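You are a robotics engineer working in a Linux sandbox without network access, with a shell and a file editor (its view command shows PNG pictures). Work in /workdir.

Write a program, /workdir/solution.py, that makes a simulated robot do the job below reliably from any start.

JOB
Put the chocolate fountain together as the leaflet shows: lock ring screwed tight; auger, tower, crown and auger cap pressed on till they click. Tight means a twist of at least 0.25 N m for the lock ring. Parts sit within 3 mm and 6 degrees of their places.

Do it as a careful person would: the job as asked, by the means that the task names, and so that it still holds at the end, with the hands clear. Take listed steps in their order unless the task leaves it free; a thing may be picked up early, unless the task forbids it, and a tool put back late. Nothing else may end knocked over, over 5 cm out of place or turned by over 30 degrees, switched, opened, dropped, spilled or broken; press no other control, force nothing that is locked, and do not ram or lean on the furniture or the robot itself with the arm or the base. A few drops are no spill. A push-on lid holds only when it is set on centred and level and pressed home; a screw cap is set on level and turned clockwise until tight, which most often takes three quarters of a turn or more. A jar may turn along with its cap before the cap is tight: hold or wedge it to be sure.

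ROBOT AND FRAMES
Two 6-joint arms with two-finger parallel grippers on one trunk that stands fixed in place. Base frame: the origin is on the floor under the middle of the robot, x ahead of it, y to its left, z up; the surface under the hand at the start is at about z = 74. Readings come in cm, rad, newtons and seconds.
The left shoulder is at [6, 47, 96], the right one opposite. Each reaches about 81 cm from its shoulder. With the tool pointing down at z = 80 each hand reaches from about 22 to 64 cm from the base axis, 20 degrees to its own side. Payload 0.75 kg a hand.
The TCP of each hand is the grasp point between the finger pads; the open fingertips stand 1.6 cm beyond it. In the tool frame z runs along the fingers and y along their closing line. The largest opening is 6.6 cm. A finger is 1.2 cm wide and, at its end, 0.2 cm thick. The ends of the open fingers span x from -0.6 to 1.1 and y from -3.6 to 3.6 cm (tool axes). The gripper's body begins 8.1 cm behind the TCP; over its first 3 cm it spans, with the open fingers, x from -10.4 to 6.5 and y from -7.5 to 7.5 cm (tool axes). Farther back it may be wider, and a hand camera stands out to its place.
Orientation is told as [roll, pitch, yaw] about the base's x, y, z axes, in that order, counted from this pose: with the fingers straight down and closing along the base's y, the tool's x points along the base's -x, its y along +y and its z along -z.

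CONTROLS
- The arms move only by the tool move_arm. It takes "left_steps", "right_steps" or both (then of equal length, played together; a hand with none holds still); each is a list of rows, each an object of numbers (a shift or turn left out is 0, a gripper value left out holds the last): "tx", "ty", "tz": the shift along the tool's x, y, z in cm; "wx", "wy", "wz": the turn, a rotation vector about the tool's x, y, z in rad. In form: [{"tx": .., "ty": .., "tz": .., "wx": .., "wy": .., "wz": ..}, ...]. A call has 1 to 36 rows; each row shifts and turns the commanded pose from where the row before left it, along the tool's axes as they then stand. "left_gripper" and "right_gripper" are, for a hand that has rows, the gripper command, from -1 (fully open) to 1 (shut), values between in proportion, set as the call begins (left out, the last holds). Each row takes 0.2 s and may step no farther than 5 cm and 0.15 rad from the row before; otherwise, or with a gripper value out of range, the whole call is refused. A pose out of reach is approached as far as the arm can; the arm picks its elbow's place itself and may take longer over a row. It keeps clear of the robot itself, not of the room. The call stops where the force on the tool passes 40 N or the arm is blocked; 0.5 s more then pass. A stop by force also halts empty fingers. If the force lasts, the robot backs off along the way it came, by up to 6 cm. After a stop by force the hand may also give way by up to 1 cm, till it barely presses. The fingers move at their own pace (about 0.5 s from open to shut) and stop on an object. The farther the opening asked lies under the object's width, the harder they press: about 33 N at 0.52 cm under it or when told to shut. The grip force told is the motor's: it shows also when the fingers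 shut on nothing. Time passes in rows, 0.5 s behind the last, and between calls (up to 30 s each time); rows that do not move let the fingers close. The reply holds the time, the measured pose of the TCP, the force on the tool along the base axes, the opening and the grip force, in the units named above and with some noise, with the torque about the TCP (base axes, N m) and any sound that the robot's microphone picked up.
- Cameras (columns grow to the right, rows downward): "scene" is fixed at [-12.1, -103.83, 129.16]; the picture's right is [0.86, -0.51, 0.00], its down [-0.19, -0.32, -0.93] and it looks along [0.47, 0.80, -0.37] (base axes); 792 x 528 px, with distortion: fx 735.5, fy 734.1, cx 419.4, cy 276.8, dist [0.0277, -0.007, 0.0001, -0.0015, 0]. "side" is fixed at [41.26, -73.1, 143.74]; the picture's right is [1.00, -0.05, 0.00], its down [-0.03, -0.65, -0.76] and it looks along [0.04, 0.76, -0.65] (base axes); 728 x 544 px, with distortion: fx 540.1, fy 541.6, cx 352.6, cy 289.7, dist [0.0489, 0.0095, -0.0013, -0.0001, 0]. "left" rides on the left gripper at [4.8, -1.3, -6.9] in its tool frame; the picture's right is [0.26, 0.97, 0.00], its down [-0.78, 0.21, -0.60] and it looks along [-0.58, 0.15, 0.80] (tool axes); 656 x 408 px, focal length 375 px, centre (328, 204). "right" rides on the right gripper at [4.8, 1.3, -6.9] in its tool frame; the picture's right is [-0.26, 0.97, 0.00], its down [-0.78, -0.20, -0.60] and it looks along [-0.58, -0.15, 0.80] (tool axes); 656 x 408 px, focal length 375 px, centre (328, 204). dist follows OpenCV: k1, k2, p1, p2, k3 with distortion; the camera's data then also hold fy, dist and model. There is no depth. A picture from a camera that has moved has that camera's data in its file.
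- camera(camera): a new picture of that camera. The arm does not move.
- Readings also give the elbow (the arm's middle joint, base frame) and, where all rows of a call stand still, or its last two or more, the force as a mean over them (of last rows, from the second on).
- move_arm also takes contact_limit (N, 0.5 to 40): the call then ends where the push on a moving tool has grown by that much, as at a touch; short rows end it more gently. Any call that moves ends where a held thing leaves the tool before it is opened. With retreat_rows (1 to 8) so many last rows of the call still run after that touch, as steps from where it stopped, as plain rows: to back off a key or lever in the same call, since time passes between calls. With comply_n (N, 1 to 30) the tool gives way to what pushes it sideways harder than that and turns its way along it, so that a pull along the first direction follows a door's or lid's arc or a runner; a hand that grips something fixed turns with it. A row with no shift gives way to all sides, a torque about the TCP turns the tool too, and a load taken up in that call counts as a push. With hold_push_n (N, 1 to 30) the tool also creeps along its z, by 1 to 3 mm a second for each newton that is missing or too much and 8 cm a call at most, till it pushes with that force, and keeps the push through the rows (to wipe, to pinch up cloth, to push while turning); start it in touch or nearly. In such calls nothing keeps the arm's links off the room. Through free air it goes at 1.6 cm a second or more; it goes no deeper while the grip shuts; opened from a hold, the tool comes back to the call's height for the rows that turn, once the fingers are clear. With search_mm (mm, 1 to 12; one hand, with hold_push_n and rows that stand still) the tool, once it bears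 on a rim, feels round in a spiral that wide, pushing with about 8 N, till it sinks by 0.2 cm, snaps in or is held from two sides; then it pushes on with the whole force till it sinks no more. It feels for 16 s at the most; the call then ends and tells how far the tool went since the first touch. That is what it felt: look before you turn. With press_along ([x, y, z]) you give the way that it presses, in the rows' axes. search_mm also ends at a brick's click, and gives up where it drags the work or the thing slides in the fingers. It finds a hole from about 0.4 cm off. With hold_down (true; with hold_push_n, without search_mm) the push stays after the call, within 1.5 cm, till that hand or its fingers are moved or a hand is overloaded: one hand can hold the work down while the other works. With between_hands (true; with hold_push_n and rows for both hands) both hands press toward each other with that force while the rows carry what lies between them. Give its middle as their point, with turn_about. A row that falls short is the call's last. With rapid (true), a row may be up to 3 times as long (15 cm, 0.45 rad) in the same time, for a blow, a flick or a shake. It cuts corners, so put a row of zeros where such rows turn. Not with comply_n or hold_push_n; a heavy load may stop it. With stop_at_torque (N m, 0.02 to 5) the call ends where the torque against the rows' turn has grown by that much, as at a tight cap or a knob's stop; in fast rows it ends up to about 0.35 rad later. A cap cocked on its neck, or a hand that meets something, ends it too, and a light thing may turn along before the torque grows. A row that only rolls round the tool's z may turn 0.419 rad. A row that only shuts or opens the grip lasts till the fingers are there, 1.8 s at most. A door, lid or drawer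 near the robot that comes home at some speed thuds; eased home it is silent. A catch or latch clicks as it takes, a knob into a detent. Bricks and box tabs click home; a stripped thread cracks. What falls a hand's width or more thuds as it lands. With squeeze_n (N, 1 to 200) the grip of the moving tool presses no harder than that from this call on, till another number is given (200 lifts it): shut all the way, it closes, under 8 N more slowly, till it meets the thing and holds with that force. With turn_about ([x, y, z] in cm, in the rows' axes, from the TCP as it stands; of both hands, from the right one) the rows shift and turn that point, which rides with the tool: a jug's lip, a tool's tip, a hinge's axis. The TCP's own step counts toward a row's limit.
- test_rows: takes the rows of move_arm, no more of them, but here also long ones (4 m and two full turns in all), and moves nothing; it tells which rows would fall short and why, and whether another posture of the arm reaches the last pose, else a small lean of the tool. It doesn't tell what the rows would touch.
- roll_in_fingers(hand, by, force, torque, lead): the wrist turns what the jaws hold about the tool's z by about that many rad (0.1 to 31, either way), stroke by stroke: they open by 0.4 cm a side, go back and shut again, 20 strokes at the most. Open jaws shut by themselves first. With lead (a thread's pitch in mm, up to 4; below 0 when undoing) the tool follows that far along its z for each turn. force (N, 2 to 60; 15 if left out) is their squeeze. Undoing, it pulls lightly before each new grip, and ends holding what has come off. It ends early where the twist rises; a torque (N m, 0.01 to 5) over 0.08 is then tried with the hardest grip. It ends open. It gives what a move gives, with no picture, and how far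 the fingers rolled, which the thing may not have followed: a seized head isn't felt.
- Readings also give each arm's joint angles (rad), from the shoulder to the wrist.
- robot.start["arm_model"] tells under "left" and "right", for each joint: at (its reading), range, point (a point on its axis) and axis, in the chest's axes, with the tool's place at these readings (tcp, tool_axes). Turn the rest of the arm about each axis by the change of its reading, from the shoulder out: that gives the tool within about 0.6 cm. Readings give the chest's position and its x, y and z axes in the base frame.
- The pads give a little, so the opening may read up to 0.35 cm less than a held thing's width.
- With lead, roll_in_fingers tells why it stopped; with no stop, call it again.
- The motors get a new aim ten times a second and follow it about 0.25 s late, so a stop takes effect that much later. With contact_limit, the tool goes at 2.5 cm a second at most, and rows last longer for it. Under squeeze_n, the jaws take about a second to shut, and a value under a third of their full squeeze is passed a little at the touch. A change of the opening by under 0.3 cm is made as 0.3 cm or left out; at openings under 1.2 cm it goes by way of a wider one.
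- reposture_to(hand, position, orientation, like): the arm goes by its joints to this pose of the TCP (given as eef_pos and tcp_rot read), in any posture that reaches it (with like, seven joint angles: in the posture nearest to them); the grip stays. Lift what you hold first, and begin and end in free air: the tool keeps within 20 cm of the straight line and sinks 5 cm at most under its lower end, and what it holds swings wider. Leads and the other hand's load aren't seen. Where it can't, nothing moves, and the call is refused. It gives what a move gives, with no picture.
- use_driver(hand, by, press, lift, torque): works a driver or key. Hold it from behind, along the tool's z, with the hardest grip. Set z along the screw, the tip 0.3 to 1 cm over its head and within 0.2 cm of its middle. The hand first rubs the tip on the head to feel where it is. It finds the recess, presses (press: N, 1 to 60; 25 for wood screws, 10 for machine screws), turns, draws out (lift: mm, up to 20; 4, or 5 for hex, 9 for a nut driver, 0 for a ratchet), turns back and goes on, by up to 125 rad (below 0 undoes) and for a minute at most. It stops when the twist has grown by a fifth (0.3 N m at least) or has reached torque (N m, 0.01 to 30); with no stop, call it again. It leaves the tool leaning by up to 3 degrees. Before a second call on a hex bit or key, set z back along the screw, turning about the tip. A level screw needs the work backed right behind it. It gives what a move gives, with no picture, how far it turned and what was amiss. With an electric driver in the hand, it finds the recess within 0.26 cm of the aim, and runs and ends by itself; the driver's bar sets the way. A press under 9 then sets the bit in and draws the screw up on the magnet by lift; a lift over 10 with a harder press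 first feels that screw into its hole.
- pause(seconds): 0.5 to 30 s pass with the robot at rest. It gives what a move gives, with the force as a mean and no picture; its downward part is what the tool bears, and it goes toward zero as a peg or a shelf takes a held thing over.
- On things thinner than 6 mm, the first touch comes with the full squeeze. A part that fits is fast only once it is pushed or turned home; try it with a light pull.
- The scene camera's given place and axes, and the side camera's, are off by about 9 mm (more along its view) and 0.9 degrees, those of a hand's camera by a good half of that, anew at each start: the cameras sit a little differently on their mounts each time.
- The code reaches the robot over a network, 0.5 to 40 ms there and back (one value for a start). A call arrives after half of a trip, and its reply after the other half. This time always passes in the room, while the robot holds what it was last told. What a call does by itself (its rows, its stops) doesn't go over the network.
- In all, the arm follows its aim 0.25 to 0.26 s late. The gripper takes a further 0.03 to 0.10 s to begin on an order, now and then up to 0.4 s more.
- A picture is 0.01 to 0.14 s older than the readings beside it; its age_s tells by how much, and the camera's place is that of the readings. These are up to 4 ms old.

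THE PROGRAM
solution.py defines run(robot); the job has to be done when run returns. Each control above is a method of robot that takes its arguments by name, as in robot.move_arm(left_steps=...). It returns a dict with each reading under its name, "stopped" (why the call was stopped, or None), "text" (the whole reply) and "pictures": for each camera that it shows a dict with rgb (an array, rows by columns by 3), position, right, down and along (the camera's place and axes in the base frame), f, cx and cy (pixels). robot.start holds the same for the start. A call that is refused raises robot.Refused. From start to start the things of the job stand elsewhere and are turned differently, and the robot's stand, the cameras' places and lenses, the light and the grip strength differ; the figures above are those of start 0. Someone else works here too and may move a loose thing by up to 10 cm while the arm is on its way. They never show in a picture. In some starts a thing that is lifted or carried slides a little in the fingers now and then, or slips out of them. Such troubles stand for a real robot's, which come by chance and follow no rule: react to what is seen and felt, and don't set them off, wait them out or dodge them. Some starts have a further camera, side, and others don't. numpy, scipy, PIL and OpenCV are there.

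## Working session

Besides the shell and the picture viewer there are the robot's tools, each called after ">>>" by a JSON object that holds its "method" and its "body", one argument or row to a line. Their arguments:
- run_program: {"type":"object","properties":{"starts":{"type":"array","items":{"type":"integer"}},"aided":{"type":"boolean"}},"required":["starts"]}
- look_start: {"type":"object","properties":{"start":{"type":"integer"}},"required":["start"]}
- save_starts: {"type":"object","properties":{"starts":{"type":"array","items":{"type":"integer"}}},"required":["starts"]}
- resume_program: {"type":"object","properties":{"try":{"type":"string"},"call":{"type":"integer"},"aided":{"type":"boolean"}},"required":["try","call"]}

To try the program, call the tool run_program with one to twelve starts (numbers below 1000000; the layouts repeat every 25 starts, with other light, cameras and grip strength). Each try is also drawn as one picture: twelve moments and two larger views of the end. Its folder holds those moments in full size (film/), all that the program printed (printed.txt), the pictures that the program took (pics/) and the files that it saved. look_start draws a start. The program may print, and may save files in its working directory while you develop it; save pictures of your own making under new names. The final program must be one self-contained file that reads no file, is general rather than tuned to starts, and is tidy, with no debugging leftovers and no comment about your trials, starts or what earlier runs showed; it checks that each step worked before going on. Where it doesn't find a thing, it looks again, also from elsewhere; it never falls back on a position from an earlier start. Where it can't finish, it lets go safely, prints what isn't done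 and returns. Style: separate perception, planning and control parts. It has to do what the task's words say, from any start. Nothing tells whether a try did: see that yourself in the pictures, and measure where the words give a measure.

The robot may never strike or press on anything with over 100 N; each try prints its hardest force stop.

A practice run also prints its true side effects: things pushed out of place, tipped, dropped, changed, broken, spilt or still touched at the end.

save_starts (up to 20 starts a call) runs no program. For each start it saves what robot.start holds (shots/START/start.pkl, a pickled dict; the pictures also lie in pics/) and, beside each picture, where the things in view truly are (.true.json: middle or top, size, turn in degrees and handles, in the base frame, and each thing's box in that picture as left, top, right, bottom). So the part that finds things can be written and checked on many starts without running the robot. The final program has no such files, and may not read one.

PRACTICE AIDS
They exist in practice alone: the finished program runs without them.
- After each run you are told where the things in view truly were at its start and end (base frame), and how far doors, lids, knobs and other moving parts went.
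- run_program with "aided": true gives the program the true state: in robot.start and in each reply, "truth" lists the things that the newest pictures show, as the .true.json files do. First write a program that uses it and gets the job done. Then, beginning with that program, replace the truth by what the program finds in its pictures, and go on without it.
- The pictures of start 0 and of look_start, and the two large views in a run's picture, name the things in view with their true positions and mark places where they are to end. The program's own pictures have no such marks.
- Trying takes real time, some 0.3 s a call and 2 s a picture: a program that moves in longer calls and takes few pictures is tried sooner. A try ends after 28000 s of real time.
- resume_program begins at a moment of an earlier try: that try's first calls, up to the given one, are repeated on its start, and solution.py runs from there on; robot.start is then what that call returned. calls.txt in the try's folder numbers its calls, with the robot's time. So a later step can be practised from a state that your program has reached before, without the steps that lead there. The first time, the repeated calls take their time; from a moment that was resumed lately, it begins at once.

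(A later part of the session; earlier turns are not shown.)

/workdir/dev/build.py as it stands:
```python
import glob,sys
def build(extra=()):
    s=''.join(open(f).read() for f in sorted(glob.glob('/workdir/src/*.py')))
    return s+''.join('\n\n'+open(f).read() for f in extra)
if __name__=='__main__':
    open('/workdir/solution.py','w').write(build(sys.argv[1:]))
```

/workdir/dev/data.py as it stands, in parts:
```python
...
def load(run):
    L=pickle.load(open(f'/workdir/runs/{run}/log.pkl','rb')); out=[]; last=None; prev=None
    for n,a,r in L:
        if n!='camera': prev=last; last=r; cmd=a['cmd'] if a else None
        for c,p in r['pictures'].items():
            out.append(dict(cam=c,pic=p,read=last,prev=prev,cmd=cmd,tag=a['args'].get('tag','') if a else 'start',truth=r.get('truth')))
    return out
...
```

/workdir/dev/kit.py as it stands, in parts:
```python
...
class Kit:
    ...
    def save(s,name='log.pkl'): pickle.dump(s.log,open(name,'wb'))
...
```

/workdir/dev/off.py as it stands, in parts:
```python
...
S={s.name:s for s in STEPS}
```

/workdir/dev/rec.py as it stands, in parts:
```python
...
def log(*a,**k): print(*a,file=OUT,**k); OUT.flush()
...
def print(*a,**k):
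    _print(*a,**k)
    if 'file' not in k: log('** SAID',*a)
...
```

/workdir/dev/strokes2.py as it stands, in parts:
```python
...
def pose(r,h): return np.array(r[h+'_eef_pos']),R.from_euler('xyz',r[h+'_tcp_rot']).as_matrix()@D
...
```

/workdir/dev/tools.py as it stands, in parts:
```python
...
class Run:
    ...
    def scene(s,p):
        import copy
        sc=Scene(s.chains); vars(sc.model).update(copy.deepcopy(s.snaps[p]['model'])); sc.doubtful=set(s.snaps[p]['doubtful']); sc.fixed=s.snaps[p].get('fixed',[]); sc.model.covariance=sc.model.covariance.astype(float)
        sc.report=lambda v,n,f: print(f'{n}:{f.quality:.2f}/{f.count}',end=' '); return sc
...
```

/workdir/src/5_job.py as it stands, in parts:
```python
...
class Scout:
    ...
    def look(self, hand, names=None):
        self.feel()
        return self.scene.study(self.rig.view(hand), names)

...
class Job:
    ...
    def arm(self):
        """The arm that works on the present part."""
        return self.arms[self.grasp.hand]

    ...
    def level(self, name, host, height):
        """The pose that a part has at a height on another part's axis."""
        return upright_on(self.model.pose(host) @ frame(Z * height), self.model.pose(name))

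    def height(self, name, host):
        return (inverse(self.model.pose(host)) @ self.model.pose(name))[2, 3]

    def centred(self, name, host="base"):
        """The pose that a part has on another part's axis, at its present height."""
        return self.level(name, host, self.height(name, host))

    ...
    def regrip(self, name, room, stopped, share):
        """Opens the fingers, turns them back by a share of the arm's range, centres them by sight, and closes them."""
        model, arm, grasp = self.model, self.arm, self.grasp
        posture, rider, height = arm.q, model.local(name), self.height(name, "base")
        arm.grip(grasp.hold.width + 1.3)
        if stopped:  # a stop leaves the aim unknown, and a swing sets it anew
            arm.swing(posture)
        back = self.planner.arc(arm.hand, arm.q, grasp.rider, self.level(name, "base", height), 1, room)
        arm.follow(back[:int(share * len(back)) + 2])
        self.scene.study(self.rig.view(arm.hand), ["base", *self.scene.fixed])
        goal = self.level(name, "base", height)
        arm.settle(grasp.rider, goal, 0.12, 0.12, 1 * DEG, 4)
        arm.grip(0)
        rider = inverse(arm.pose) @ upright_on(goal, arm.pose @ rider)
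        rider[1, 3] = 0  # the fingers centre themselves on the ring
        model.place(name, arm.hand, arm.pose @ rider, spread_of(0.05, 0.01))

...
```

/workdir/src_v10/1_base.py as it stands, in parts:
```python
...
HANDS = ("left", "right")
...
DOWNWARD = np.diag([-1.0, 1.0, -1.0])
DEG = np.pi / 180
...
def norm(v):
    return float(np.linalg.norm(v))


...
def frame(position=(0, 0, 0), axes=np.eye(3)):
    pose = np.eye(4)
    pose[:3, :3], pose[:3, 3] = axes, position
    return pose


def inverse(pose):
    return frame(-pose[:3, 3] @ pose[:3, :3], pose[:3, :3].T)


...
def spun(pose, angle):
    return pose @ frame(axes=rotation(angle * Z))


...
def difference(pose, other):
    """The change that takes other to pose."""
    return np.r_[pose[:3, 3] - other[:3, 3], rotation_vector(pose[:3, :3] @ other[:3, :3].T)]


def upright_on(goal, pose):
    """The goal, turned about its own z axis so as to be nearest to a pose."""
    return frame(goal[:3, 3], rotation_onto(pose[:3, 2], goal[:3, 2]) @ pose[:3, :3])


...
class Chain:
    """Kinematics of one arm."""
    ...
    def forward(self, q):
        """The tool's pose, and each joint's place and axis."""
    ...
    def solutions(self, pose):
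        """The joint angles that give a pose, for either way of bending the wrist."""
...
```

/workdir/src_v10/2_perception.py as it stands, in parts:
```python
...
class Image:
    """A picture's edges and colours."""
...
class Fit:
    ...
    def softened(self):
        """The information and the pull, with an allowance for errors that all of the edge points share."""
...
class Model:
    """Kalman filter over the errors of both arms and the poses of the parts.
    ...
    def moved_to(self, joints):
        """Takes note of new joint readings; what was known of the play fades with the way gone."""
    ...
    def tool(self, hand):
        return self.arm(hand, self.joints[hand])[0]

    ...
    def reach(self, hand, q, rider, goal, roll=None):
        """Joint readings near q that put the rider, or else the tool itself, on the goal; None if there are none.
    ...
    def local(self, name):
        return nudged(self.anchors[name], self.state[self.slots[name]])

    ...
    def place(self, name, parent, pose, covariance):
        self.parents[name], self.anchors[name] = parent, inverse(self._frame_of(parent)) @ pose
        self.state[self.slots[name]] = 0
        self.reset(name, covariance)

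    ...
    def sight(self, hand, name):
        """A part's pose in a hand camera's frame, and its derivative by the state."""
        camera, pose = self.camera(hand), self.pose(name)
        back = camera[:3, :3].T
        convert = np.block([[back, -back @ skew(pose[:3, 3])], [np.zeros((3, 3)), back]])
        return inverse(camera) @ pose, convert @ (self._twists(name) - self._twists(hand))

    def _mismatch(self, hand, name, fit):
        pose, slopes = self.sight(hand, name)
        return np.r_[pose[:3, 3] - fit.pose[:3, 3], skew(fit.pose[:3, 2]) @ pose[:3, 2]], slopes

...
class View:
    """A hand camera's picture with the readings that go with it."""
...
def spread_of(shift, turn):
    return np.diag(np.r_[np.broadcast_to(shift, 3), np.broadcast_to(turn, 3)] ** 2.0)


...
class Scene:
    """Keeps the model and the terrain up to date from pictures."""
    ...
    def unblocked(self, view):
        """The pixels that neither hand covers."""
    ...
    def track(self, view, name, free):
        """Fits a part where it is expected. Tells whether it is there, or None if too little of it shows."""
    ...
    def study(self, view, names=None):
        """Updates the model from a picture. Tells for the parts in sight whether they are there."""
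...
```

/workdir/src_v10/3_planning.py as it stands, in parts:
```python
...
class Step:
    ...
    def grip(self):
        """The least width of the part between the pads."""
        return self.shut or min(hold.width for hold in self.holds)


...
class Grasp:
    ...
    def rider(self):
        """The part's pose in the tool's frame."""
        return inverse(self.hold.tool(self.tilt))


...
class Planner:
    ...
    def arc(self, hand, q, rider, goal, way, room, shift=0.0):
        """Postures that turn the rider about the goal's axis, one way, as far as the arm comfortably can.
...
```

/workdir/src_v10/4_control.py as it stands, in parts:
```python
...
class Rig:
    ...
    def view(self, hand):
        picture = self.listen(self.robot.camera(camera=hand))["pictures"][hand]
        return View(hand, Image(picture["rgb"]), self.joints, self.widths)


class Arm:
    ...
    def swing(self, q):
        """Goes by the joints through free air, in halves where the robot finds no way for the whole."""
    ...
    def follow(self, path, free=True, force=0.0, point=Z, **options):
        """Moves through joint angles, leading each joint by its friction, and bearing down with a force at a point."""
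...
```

```bash
cd /workdir; cat dev/off.py; cat > dev/y1.py <<'E'
import sys,pickle,json,glob
sys.path.insert(0,'/workdir/dev')
from build import build
exec(build())
from PIL import Image as PI
np.set_printoptions(linewidth=220,suppress=True,precision=2,floatmode='fixed')
L=pickle.load(open('/workdir/runs/058_start67/log.pkl','rb')); S={s['p']:s for s in pickle.load(open('/workdir/runs/058_start67/models.pkl','rb'))}
start=L[0][2]; chains={h:Chain(h,start) for h in HANDS}
def cam(p): return frame(p['position'],np.array([p['right'],p['down'],p['along']]).T)
def tcp(r,h): return frame(r[h+'_eef_pos'],Rotation.from_euler('xyz',r[h+'_tcp_rot']).as_matrix()@DOWNWARD)
MO={h:inverse(tcp(start,h))@cam(start['pictures'][h]) for h in HANDS}
def scene_at(p):
    sc=Scene(chains); s=S[p]; vars(sc.model).update(copy.deepcopy(s['model'])); sc.model.covariance=sc.model.covariance.astype(float); sc.doubtful=set(s['doubtful']); sc.fixed=list(s['fixed']); return sc,s
def view_of(f,s,h):
    j=json.load(open(f+'.json')); pose=cam(j)@inverse(MO[h]); u,_,v=np.linalg.svd(pose[:3,:3]); pose[:3,:3]=u@v
    q=min(chains[h].solutions(pose),key=lambda q:norm((q-s['joints'][h])[:5]))
    return View(h,Image(np.array(PI.open(f+'.png').convert('RGB'))),{**s['joints'],h:q},s['widths'])
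_f=fit_part
def fit_part(*a):
    f=_f(*a); print('   fit',f and (round(f.quality,2),f.count),end=''); return f
if __name__=='__main__':
  for p,n in((86,221),(89,233),(92,245),(95,255),(98,269)):
    sc,s=scene_at(p); v=view_of(f'/workdir/runs/054_start67/pics/{n}_left',s,'left'); m=sc.model; m.moved_to(v.joints)
    print(n,np.degrees(v.joints['left']),'base in tool',(inverse(m.tool('left'))@m.pose('base')@frame(Z*7.5))[:3,3])
    free=sc.unblocked(v)
    for name in ['base',*sc.fixed]:
        r=sc.track(v,name,free); print('  ',name,r,(inverse(m.tool('left'))@m.pose('base')@frame(Z*7.5))[:3,3],m.pose('base')[:3,3])
E
python dev/y1.py
```

```text
"""offline job from a saved state"""
import sys,io,pickle,types
from build import build
mod=types.ModuleType('sol'); sys.modules['sol']=mod; G=mod.__dict__; G.update(OFFLINE=1,sys=sys)
exec(compile(build(['/workdir/dev/rec.py']),'sol','exec'),G)
globals().update({k:v for k,v in G.items() if not k.startswith('__')})
def job_at(run,name):
    st=pickle.load(open(f'/workdir/runs/{run}/state_{name.replace(" ","_")}.pkl','rb')); st['job']={}; st['arms']={h:{} for h in HANDS}
    return revive(st,types.SimpleNamespace())
S={s.name:s for s in STEPS}
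221 [53.08 32.12 86.51  3.67 59.42 34.89] base in tool [ 0.10 -0.27  2.31]
   fit (np.float64(0.77), 108)   fit (np.float64(0.77), 109)   base True [ 0.11 -0.29  2.21] [34.19  8.62 74.01]
   fit (np.float64(0.78), 287)   fit (np.float64(0.78), 287)   basin True [ 0.08 -0.21  2.26] [34.21  8.64 74.01]
   sealing ring None [ 0.08 -0.21  2.26] [34.21  8.64 74.01]
233 [53.36 32.53 85.44  3.64 60.09 34.72] base in tool [0.23 0.08 2.44]
   fit (np.float64(0.83), 103)   fit (np.float64(0.87), 104)   base True [ 0.20 -0.09  2.35] [34.19  8.59 74.01]
   fit (np.float64(0.8), 282)   fit (np.float64(0.81), 283)   basin True [ 0.15 -0.04  2.40] [34.20  8.59 74.01]
   fit (np.float64(0.97), 31)   fit (np.float64(0.88), 17)   sealing ring True [ 0.17 -0.08  2.39] [34.19  8.47 74.01]
245 [53.35 32.73 85.58  3.58 59.79 35.38] base in tool [0.19 0.02 2.20]
   fit (np.float64(0.81), 104)   fit (np.float64(0.84), 107)   base True [ 0.30 -0.06  2.14] [34.21  8.59 74.01]
   fit (np.float64(0.8), 285)   fit (np.float64(0.8), 285)   basin True [ 0.26 -0.01  2.18] [34.22  8.58 74.01]
   fit (np.float64(0.39), 67)   fit (np.float64(0.66), 74)   sealing ring True [ 0.32 -0.07  2.18] [34.04  8.54 74.01]
255 [53.26 33.11 84.93  3.10 60.10 35.69] base in tool [ 0.51 -0.04  2.18]
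   fit (np.float64(0.77), 106)   fit (np.float64(0.78), 106)   base True [ 0.60 -0.14  2.09] [34.19  8.65 74.02]
   fit (np.float64(0.79), 284)   fit (np.float64(0.79), 283)   basin True [ 0.55 -0.08  2.13] [34.20  8.66 74.02]
   fit (np.float64(0.57), 94)   fit (np.float64(0.71), 100)   sealing ring True [ 0.69 -0.17  2.05] [33.91  8.70 74.02]
269 [53.40 32.72 86.03  3.19 59.70 35.35] base in tool [ 0.05 -0.13  2.00]
   fit (np.float64(0.78), 112)   fit (np.float64(0.79), 112)   base True [ 0.34 -0.27  1.89] [33.96  8.68 74.02]
   fit (np.float64(0.77), 289)   fit (np.float64(0.76), 289)   basin True [ 0.30 -0.19  1.97] [33.99  8.73 74.02]
   fit (np.float64(0.54), 56)   fit (np.float64(0.75), 40)   sealing ring True [ 0.40 -0.28  1.94] [33.32  9.21 74.02]
```

```bash
cd /workdir; python - <<'E'
from PIL import Image, ImageDraw
ns=[255,265,269,277]
out=Image.new('RGB',(1312,816))
for k,n in enumerate(ns):
    im=Image.open(f'runs/054_start67/pics/{n}_left.png').convert('RGB')
    d=ImageDraw.Draw(im); d.text((5,5),str(n),fill='yellow')
    out.paste(im,((k%2)*656,(k//2)*408))
out.save('/tmp/l67.png')
E
```

```text
(no output)
```

View /tmp/l67.png

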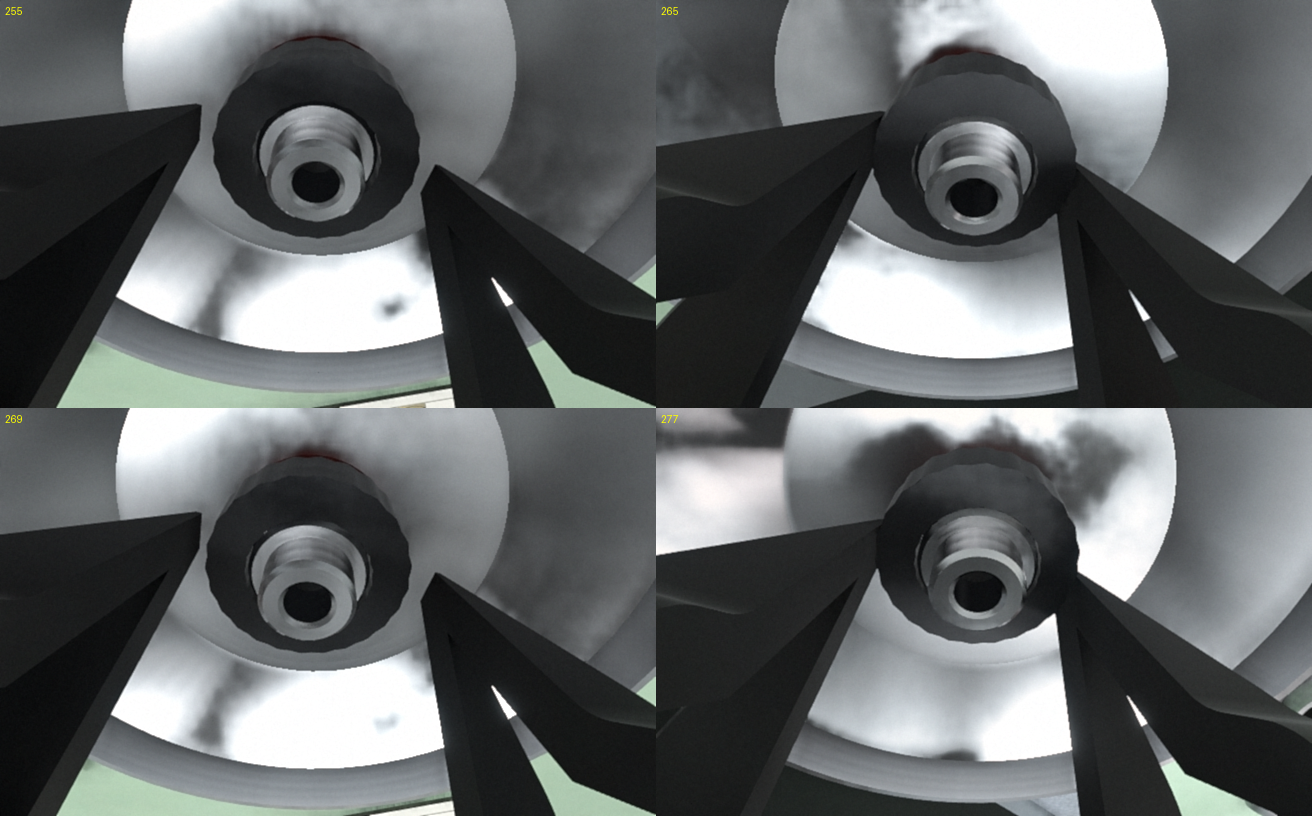

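```bash
cd /workdir; sed -n '/^class Fit/,/^def measure_mount/p' src/2_perception.py; cat > dev/y2.py <<'E'
exec(open('/workdir/dev/y1.py').read().split("if __name__")[0])
sc,s=scene_at(98); v=view_of('/workdir/runs/054_start67/pics/269_left',s,'left'); m=sc.model; m.moved_to(v.joints)
free=sc.unblocked(v)
def orbit():
    q=m.joints['left']; goal=upright_on(m.pose('base')@frame(Z*7.5),m.tool('left')@m.local('lock ring')); rider=inverse(m.tool('left'))@goal
    p0=chains['left'].forward(q)[0][:3,3]
    for a in np.arange(1,19)*7*DEG: q=m.reach('left',q,rider,spun(goal,-a))
    return chains['left'].forward(q)[0][:3,3]-p0
for name in ['base',*sc.fixed]:
    s0=m.state.copy(); exp=m.sight('left',name)[0]
    r=sc.track(v,name,free); print('\n',name,'fit-vs-expected',difference(m.sightings[-1][2].pose,exp)*[1,1,1,57,57,57]); d=(m.state-s0)
    e=d[m.slots['left']]; print('  joints',np.degrees(e[:6]),'foot',e[6:9],'tool',e[11:14],'play',e[17:20],np.degrees(e[20:]),'base',d[m.slots['base']][:3]); print('  TCP travel over 126 deg',orbit())
E
python dev/y2.py
```

```text
class Fit:
    """A model laid on a picture: its pose in the camera's frame and how well that is known."""
    pose: np.ndarray
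    information: np.ndarray
    pull: np.ndarray
    quality: float
    count: int

    @property
    def evidence(self):
        """Grows with the edge points that are matched, and shrinks with those that are not."""
        return self.count * (self.quality - 0.6)

    def softened(self):
        """The information and the pull, with an allowance for errors that all of the edge points share."""
        ray, depth = unit(self.pose[:3, 3]), norm(self.pose[:3, 3])
        floor = np.diag([0.008] * 3 + [0.002] * 3) ** 2
        floor[:3, :3] += np.outer(ray, ray) * (0.002 * depth) ** 2
        soften = np.linalg.inv(np.eye(6) + self.information @ floor)
        return soften @ self.information, soften @ self.pull


def fit_edges(trace, start, spread):
    """Moves a model from a start pose, within its spread, onto the edges of pictures.

    trace(pose) gives, for each picture, the model's edge points and tangents in the camera's frame.
    """
    def sample(pose):
        found = []
        for image, points, tangents in trace(pose):
            jacobian = pixel_jacobian(points, pose[:3, 3])
            along = np.einsum("nij,nj->ni", jacobian[..., :3], tangents) + 1e-9
            normals = unit(along[:, ::-1] * [1, -1])
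            found.append((image, pixels(points), normals, jacobian, np.einsum("ni,nij->nj", normals, jacobian),
                          np.maximum(1, 0.035 * FOCAL / points[:, 2])))
        return found if sum(len(item[1]) for item in found) >= 16 else None

    def search(found):
        slopes = np.vstack([item[4] for item in found]) @ root
        _, sizes, directions = np.linalg.svd(slopes / np.sqrt(len(slopes)), full_matrices=False)
        step = max(1.8, (np.prod(np.maximum(6 * sizes[:3], 2)) / 12000) ** (1 / 3))
        grid = np.array(list(itertools.product(*(np.arange(-(3 * s // step), 3 * s // step + 1) * step / s
                                                 for s in sizes[:3] + 1e-9))))
        changes = np.float32(grid @ directions[:3] @ root.T)
        score = -0.004 * (grid ** 2).sum(1)
        for image, uv, normals, jacobian, _, _ in found:
            few = slice(None, None, len(uv) // 90 + 1)
            moves = (changes @ np.float32(jacobian[few]).reshape(-1, 6).T).reshape(len(grid), -1, 2)
            score += image.edge_score(np.float32(uv[few]) + moves, normals[few]) * len(uv) / len(slopes)
        return changes[score.argmax()].astype(float)

    root = np.linalg.cholesky(spread + 1e-12 * np.eye(6))
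    stiffness, change = np.linalg.inv(root @ root.T), np.zeros(6)
    for width in (None, 3, 2, 1.5, 1.2):
        pose = nudged(start, change)
        found = sample(pose)
        if found is None:
            return None
        if width is None:
            change = search(found)
            continue
        slopes, slack = (np.concatenate([item[k] for item in found]) for k in (4, 5))
        offsets, strengths = np.hstack([image.nearest_edges(uv, normals, width * np.sqrt(np.median(slack)))
                                        for image, uv, normals, *_ in found])
        trust = np.minimum(strengths / 0.1, 1) * (strengths > 0.03) * min(2, 160 / len(slopes))
        step = np.zeros(6)
        for _ in range(4):
            weights = trust / (1 + ((slopes @ step - offsets) / (0.4 * width * slack)) ** 2)
            information, pull = slopes.T @ (slopes * weights[:, None]), slopes.T @ (weights * offsets)
            step = np.linalg.solve(information + stiffness, pull - stiffness @ change)
        change = change + step
    matched = (abs(slopes @ step - offsets) < slack) & (strengths > 0.04)
    return Fit(nudged(start, change), information, pull - information @ step, matched.mean(), len(slopes))


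def fit_part(shape, trace, start, spread):
    """Like fit_edges, for a part whose turn about its own axis is unknown and of no interest."""
    if len(shape.PHASES) == 1:
        return fit_edges(trace, start, spread)
    spin = np.r_[0, 0, 0, start[:3, 2]]
    fits = [fit_edges(trace, start @ frame(axes=rotation(phase * Z)), spread + 0.3 ** 2 * np.outer(spin, spin))
            for phase in shape.PHASES]
    fit = max(filter(None, fits), key=lambda fit: fit.quality, default=None)
    if fit:
        spin = np.r_[0, 0, 0, fit.pose[:3, 2]]
        forget = np.eye(6) - np.outer(fit.information @ spin, spin) / (spin @ fit.information @ spin + 1e-6)
        fit.information, fit.pull = forget @ fit.information, forget @ fit.pull
    return fit


def measure_mount(hand, shots):
   fit (np.float64(0.78), 112)   fit (np.float64(0.79), 112)
 base fit-vs-expected [-0.06 -0.20 -0.27 -0.14 -0.04  0.02]
  joints [-0.00  0.00  0.00  0.00 -0.00 -0.00] foot [ 0.00 -0.00 -0.00] tool [-0.00  0.00 -0.00] play [-0.06  0.03  0.10] [0.06 0.47 0.00] base [-0.27 -0.03  0.00]
  TCP travel over 126 deg [-0.43 -0.47  0.03]
   fit (np.float64(0.77), 289)   fit (np.float64(0.76), 289)
 basin fit-vs-expected [0.10 0.00 0.14 0.23 0.05 0.05]
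  joints [-0.01 -0.00 -0.00 -0.00 -0.00  0.01] foot [-0.01 -0.00  0.00] tool [ 0.00 -0.00  0.00] play [ 0.02 -0.02 -0.08] [ 0.23 -0.09 -0.10] base [0.03 0.04 0.00]
  TCP travel over 126 deg [-0.41 -0.38  0.03]
   fit (np.float64(0.54), 56)   fit (np.float64(0.75), 40)
 sealing ring fit-vs-expected [-0.13 -0.20  0.06 -0.18  0.27  0.19]
  joints [ 0.69  0.02 -0.02 -0.02  0.01 -0.31] foot [ 0.52  0.07 -0.02] tool [ 0.00 -0.00 -0.02] play [0.84 0.54 0.03] [0.35 0.30 0.98] base [-0.67  0.48  0.00]
  TCP travel over 126 deg [-2.20  0.22  0.01]
```

```bash
cd /workdir; cat > dev/y3.py <<'E'
exec(open('/workdir/dev/y1.py').read().split("if __name__")[0])
sc,s=scene_at(98); v=view_of('/workdir/runs/054_start67/pics/269_left',s,'left'); m=sc.model
print(np.linalg.eigvalsh(m.covariance)[:3]*1e9)
m.moved_to(v.joints)
free=sc.unblocked(v)
def upd(self, hand, name, fit):
    (information, pull), before = fit.softened(), self.state
    w,V=np.linalg.eigh((information+information.T)/2)
    print('\n  upd',name,'eig',w,'pull',V.T@pull)
    for _ in range(3):
        error, slopes = self._mismatch(hand, name, fit)
        gain = self.covariance @ slopes.T
        gain = gain @ np.linalg.inv(np.eye(6) + information @ slopes @ gain)
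        self.state = before + gain @ (pull - information @ (error - slopes @ (self.state - before)))
        print('     err',error*[1,1,1,57,57,57],'play',self.state[17:23]*[1,1,1,57,57,57],'own',self.state[self.slots[name]][:3],'sd play',np.sqrt(np.diag(self.covariance))[17:20])
    covariance = self.covariance - gain @ information @ slopes @ self.covariance
    self.covariance = (covariance + covariance.T) / 2
Model._update=upd
for name in ['base',*sc.fixed]: sc.track(v,name,free)
E
python dev/y3.py
```

```text
[-0.00 -0.00 -0.00]
   fit (np.float64(0.78), 112)   fit (np.float64(0.79), 112)
  upd base eig [     0.00    144.65    434.37    772.10 194334.07 210227.84] pull [  0.00 -15.24   4.08  21.11 163.19   5.66]
     err [0.06 0.20 0.27 0.14 0.02 0.01] play [-0.06  0.03  0.10  0.06  0.47  0.00] own [0.96 4.08 0.02] sd play [0.20 0.20 0.20]
     err [-0.01  0.05  0.03 -0.38 -0.04 -0.04] play [-0.06  0.03  0.10  0.06  0.47  0.00] own [0.96 4.08 0.02] sd play [0.20 0.20 0.20]
     err [-0.01  0.05  0.03 -0.38 -0.04 -0.04] play [-0.06  0.03  0.10  0.06  0.47  0.00] own [0.96 4.08 0.02] sd play [0.20 0.20 0.20]
   fit (np.float64(0.77), 289)   fit (np.float64(0.76), 289)
  upd base eig [     0.00    144.65    434.37    772.10 194334.07 210227.84] pull [  0.00 -15.24   4.08  21.11 163.19   5.66]
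     err [0.06 0.20 0.27 0.14 0.02 0.01] play [-0.06  0.03  0.10  0.08  0.58  0.01] own [0.96 4.08 0.02] sd play [0.29 0.29 0.29]
     err [-0.01  0.06  0.04 -0.48 -0.05 -0.04] play [-0.06  0.03  0.10  0.08  0.58  0.01] own [0.96 4.08 0.02] sd play [0.29 0.29 0.29]
     err [-0.01  0.07  0.04 -0.48 -0.05 -0.04] play [-0.06  0.03  0.10  0.08  0.58  0.01] own [0.96 4.08 0.02] sd play [0.29 0.29 0.29]

  upd basin eig [     0.00   1422.05   3452.07   7448.38 142795.19 158540.30] pull [  0.00  -4.38 -17.61  17.25  24.49  30.43]
     err [-0.10  0.00 -0.14 -0.33 -0.06 -0.05] play [-0.05  0.01  0.02  0.28  0.38 -0.15] own [-0.03 -0.00 -0.01] sd play [0.26 0.26 0.05]
     err [-0.02 -0.01 -0.04 -0.18  0.15  0.11] play [-0.03  0.01  0.02  0.29  0.38 -0.09] own [-0.03 -0.00 -0.01] sd play [0.26 0.26 0.05]
     err [-0.02 -0.01 -0.04 -0.18  0.15  0.11] play [-0.04  0.00  0.02  0.29  0.38 -0.10] own [-0.03 -0.00 -0.01] sd play [0.26 0.26 0.05]
   fit (np.float64(0.54), 56)   fit (np.float64(0.75), 40)
  upd base eig [     0.00    144.65    434.37    772.10 194334.07 210227.84] pull [  0.00 -15.24   4.08  21.11 163.19   5.66]
     err [0.06 0.20 0.27 0.14 0.02 0.01] play [-0.06  0.03  0.10  0.09  0.63  0.01] own [0.96 4.08 0.02] sd play [0.35 0.35 0.35]
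     err [-0.01  0.07  0.05 -0.53 -0.05 -0.05] play [-0.06  0.03  0.11  0.08  0.63  0.01] own [0.96 4.08 0.02] sd play [0.35 0.35 0.35]
     err [-0.01  0.07  0.05 -0.53 -0.05 -0.05] play [-0.06  0.03  0.11  0.08  0.63  0.01] own [0.96 4.08 0.02] sd play [0.35 0.35 0.35]

  upd basin eig [     0.00   1422.05   3452.07   7448.38 142795.19 158540.30] pull [  0.00  -4.38 -17.61  17.25  24.49  30.43]
     err [-0.10  0.00 -0.14 -0.38 -0.06 -0.05] play [-0.05  0.01  0.02  0.28  0.39 -0.24] own [-0.03 -0.00 -0.01] sd play [0.31 0.31 0.05]
     err [-0.02 -0.01 -0.04 -0.18  0.15  0.11] play [ 0.01  0.00  0.02  0.29  0.38 -0.16] own [-0.03 -0.00 -0.01] sd play [0.31 0.31 0.05]
     err [-0.02 -0.01 -0.04 -0.18  0.15  0.11] play [-0.01  0.00  0.02  0.29  0.38 -0.17] own [-0.03 -0.00 -0.01] sd play [0.31 0.31 0.05]

  upd sealing ring eig [   -0.00     6.75    49.44  2370.94 12668.31 25186.85] pull [ -0.00  -0.88  -2.59  41.26  34.06 -22.59]
     err [ 0.13  0.20 -0.06  0.17 -0.27 -0.20] play [-0.14 -0.07  0.06  0.64  0.67  0.56] own [-0.04  0.03  0.01] sd play [0.31 0.31 0.04]
     err [ 0.08  0.13 -0.15 -0.31  0.00  0.00] play [0.61 0.39 0.06 0.63 0.67 0.93] own [-0.04  0.03  0.01] sd play [0.31 0.31 0.04]
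     err [ 0.09  0.14 -0.15 -0.29 -0.02 -0.01] play [0.80 0.55 0.06 0.63 0.67 0.87] own [-0.04  0.04  0.01] sd play [0.31 0.31 0.04]
```

```bash
cd /workdir; sed -n 1,30p src/5_job.py; python - <<'E'
p='/workdir/src/5_job.py'; s=open(p).read()
a='''        posture, rider, height = arm.q, model.local(name), self.height(name, "base")
        arm.grip(grasp.hold.width + 1.3)
        if stopped:  # a stop leaves the aim unknown, and a swing sets it anew
            arm.swing(posture)
        back = self.planner.arc(arm.hand, arm.q, grasp.rider, self.level(name, "base", height), 1, room)
        arm.follow(back[:int(share * len(back)) + 2])
        self.scene.study(self.rig.view(arm.hand), ["base", *self.scene.fixed])
        goal = self.level(name, "base", height)
'''
b='''        posture, rider = arm.q, model.local(name)
        model.place(name, "base", self.centred(name), spread_of(0.05, 0.01))
        arm.grip(grasp.hold.width + 1.3)
        if stopped:  # a stop leaves the aim unknown, and a swing sets it anew
            arm.swing(posture)
        back = self.planner.arc(arm.hand, arm.q, grasp.rider, self.centred(name), 1, room)
        arm.follow(back[:int(share * len(back)) + 2])
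        self.scout.look(arm.hand, ["base", "basin"])
        goal = self.centred(name)
'''
assert a in s; open(p,'w').write(s.replace(a,b))
E
cat > dev/y4.py <<'E'
exec(open('/workdir/dev/y1.py').read().split("_f=fit_part")[0])
for p,n in((86,221),(89,233),(92,245),(95,255),(98,269)):
  for new in (0,1):
    sc,s=scene_at(p); v=view_of(f'/workdir/runs/054_start67/pics/{n}_left',s,'left'); m=sc.model; m.moved_to(v.joints); r0=m.local('lock ring')
    if new: m.place('lock ring','base',m.pose('base')@frame(Z*7.5),spread_of(0.05,0.01))
    sc.study(v,['base','basin'] if new else ['base',*sc.fixed])
    q=m.joints['left']; goal=upright_on(m.pose('base')@frame(Z*7.5),m.tool('left')@r0); rider=inverse(m.tool('left'))@goal
    p0=chains['left'].forward(q)[0][:3,3]
    for a in np.arange(1,19)*7*DEG: q=m.reach('left',q,rider,spun(goal,-a))
    print(n,'new' if new else 'old','base',m.pose('base')[:2,3],'in tool',rider[:3,3],'play',m.state[17:20],'travel',chains['left'].forward(q)[0][:2,3]-p0[:2])
E
python dev/y4.py
```

```text
# ======================================================================================
# The job
# ======================================================================================

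class Scout:
    """Takes the arms about the room and looks with their cameras."""

    def __init__(self, rig, planner):
        self.rig, self.planner = rig, planner
        self.scene, self.model, self.arms = rig.scene, rig.model, rig.arms

    def feel(self):
        """Notices a part that has left the fingers."""
        for hand, arm in self.arms.items():
            name = self.model.held(hand)
            if name and not arm.holds(next(step.grip for step in STEPS if step.name == name)):
                self.scene.lose(name)
                raise Setback(f"the {name} has slipped out of the fingers")

    def look(self, hand, names=None):
        self.feel()
        return self.scene.study(self.rig.view(hand), names)

    def room(self, hand, **options):
        return Room(self.scene, hand, [self.arms[OTHER[hand]].q], **options)

    def visit(self, hand, goal):
        """Takes an arm to a posture, if there is a clear way."""
221 old base [34.21  8.64] in tool [ 0.08 -0.21  2.26] play [ 0.00 -0.02  0.05] travel [-0.07 -0.45]
221 new base [34.26  8.67] in tool [ 0.07 -0.21  2.26] play [ 0.00 -0.00  0.03] travel [-0.06 -0.40]
233 old base [34.19  8.47] in tool [ 0.17 -0.08  2.39] play [0.01 0.03 0.04] travel [-0.30 -0.15]
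233 new base [34.20  8.59] in tool [ 0.15 -0.04  2.40] play [0.04 0.06 0.01] travel [-0.35  0.03]
245 old base [34.04  8.54] in tool [ 0.32 -0.07  2.18] play [0.02 0.03 0.03] travel [-0.60 -0.18]
245 new base [34.22  8.58] in tool [ 0.26 -0.01  2.18] play [-0.04  0.02  0.01] travel [-0.35 -0.02]
255 old base [33.91  8.70] in tool [ 0.69 -0.17  2.05] play [0.11 0.13 0.12] travel [-1.39 -0.24]
255 new base [34.20  8.66] in tool [ 0.55 -0.08  2.13] play [-0.03  0.02  0.03] travel [-0.86 -0.19]
269 old base [33.32  9.21] in tool [ 0.40 -0.28  1.94] play [0.80 0.55 0.06] travel [-2.20  0.22]
269 new base [34.00  8.75] in tool [ 0.30 -0.19  1.97] play [-0.00  0.00  0.01] travel [-0.48 -0.38]
```

```bash
cd /workdir/dev; python build.py; cd ..; cp solution.py dev/final_v11.py; cp -r src src_v11; diff dev/final_v10.py solution.py; python -c "import solution"
```

```text
2245c2245,2246
<         posture, rider, height = arm.q, model.local(name), self.height(name, "base")
---
>         posture, rider = arm.q, model.local(name)
>         model.place(name, "base", self.centred(name), spread_of(0.05, 0.01))
2249c2250
<         back = self.planner.arc(arm.hand, arm.q, grasp.rider, self.level(name, "base", height), 1, room)
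---
>         back = self.planner.arc(arm.hand, arm.q, grasp.rider, self.centred(name), 1, room)
2251,2252c2252,2253
<         self.scene.study(self.rig.view(arm.hand), ["base", *self.scene.fixed])
<         goal = self.level(name, "base", height)
---
>         self.scout.look(arm.hand, ["base", "basin"])
>         goal = self.centred(name)
```

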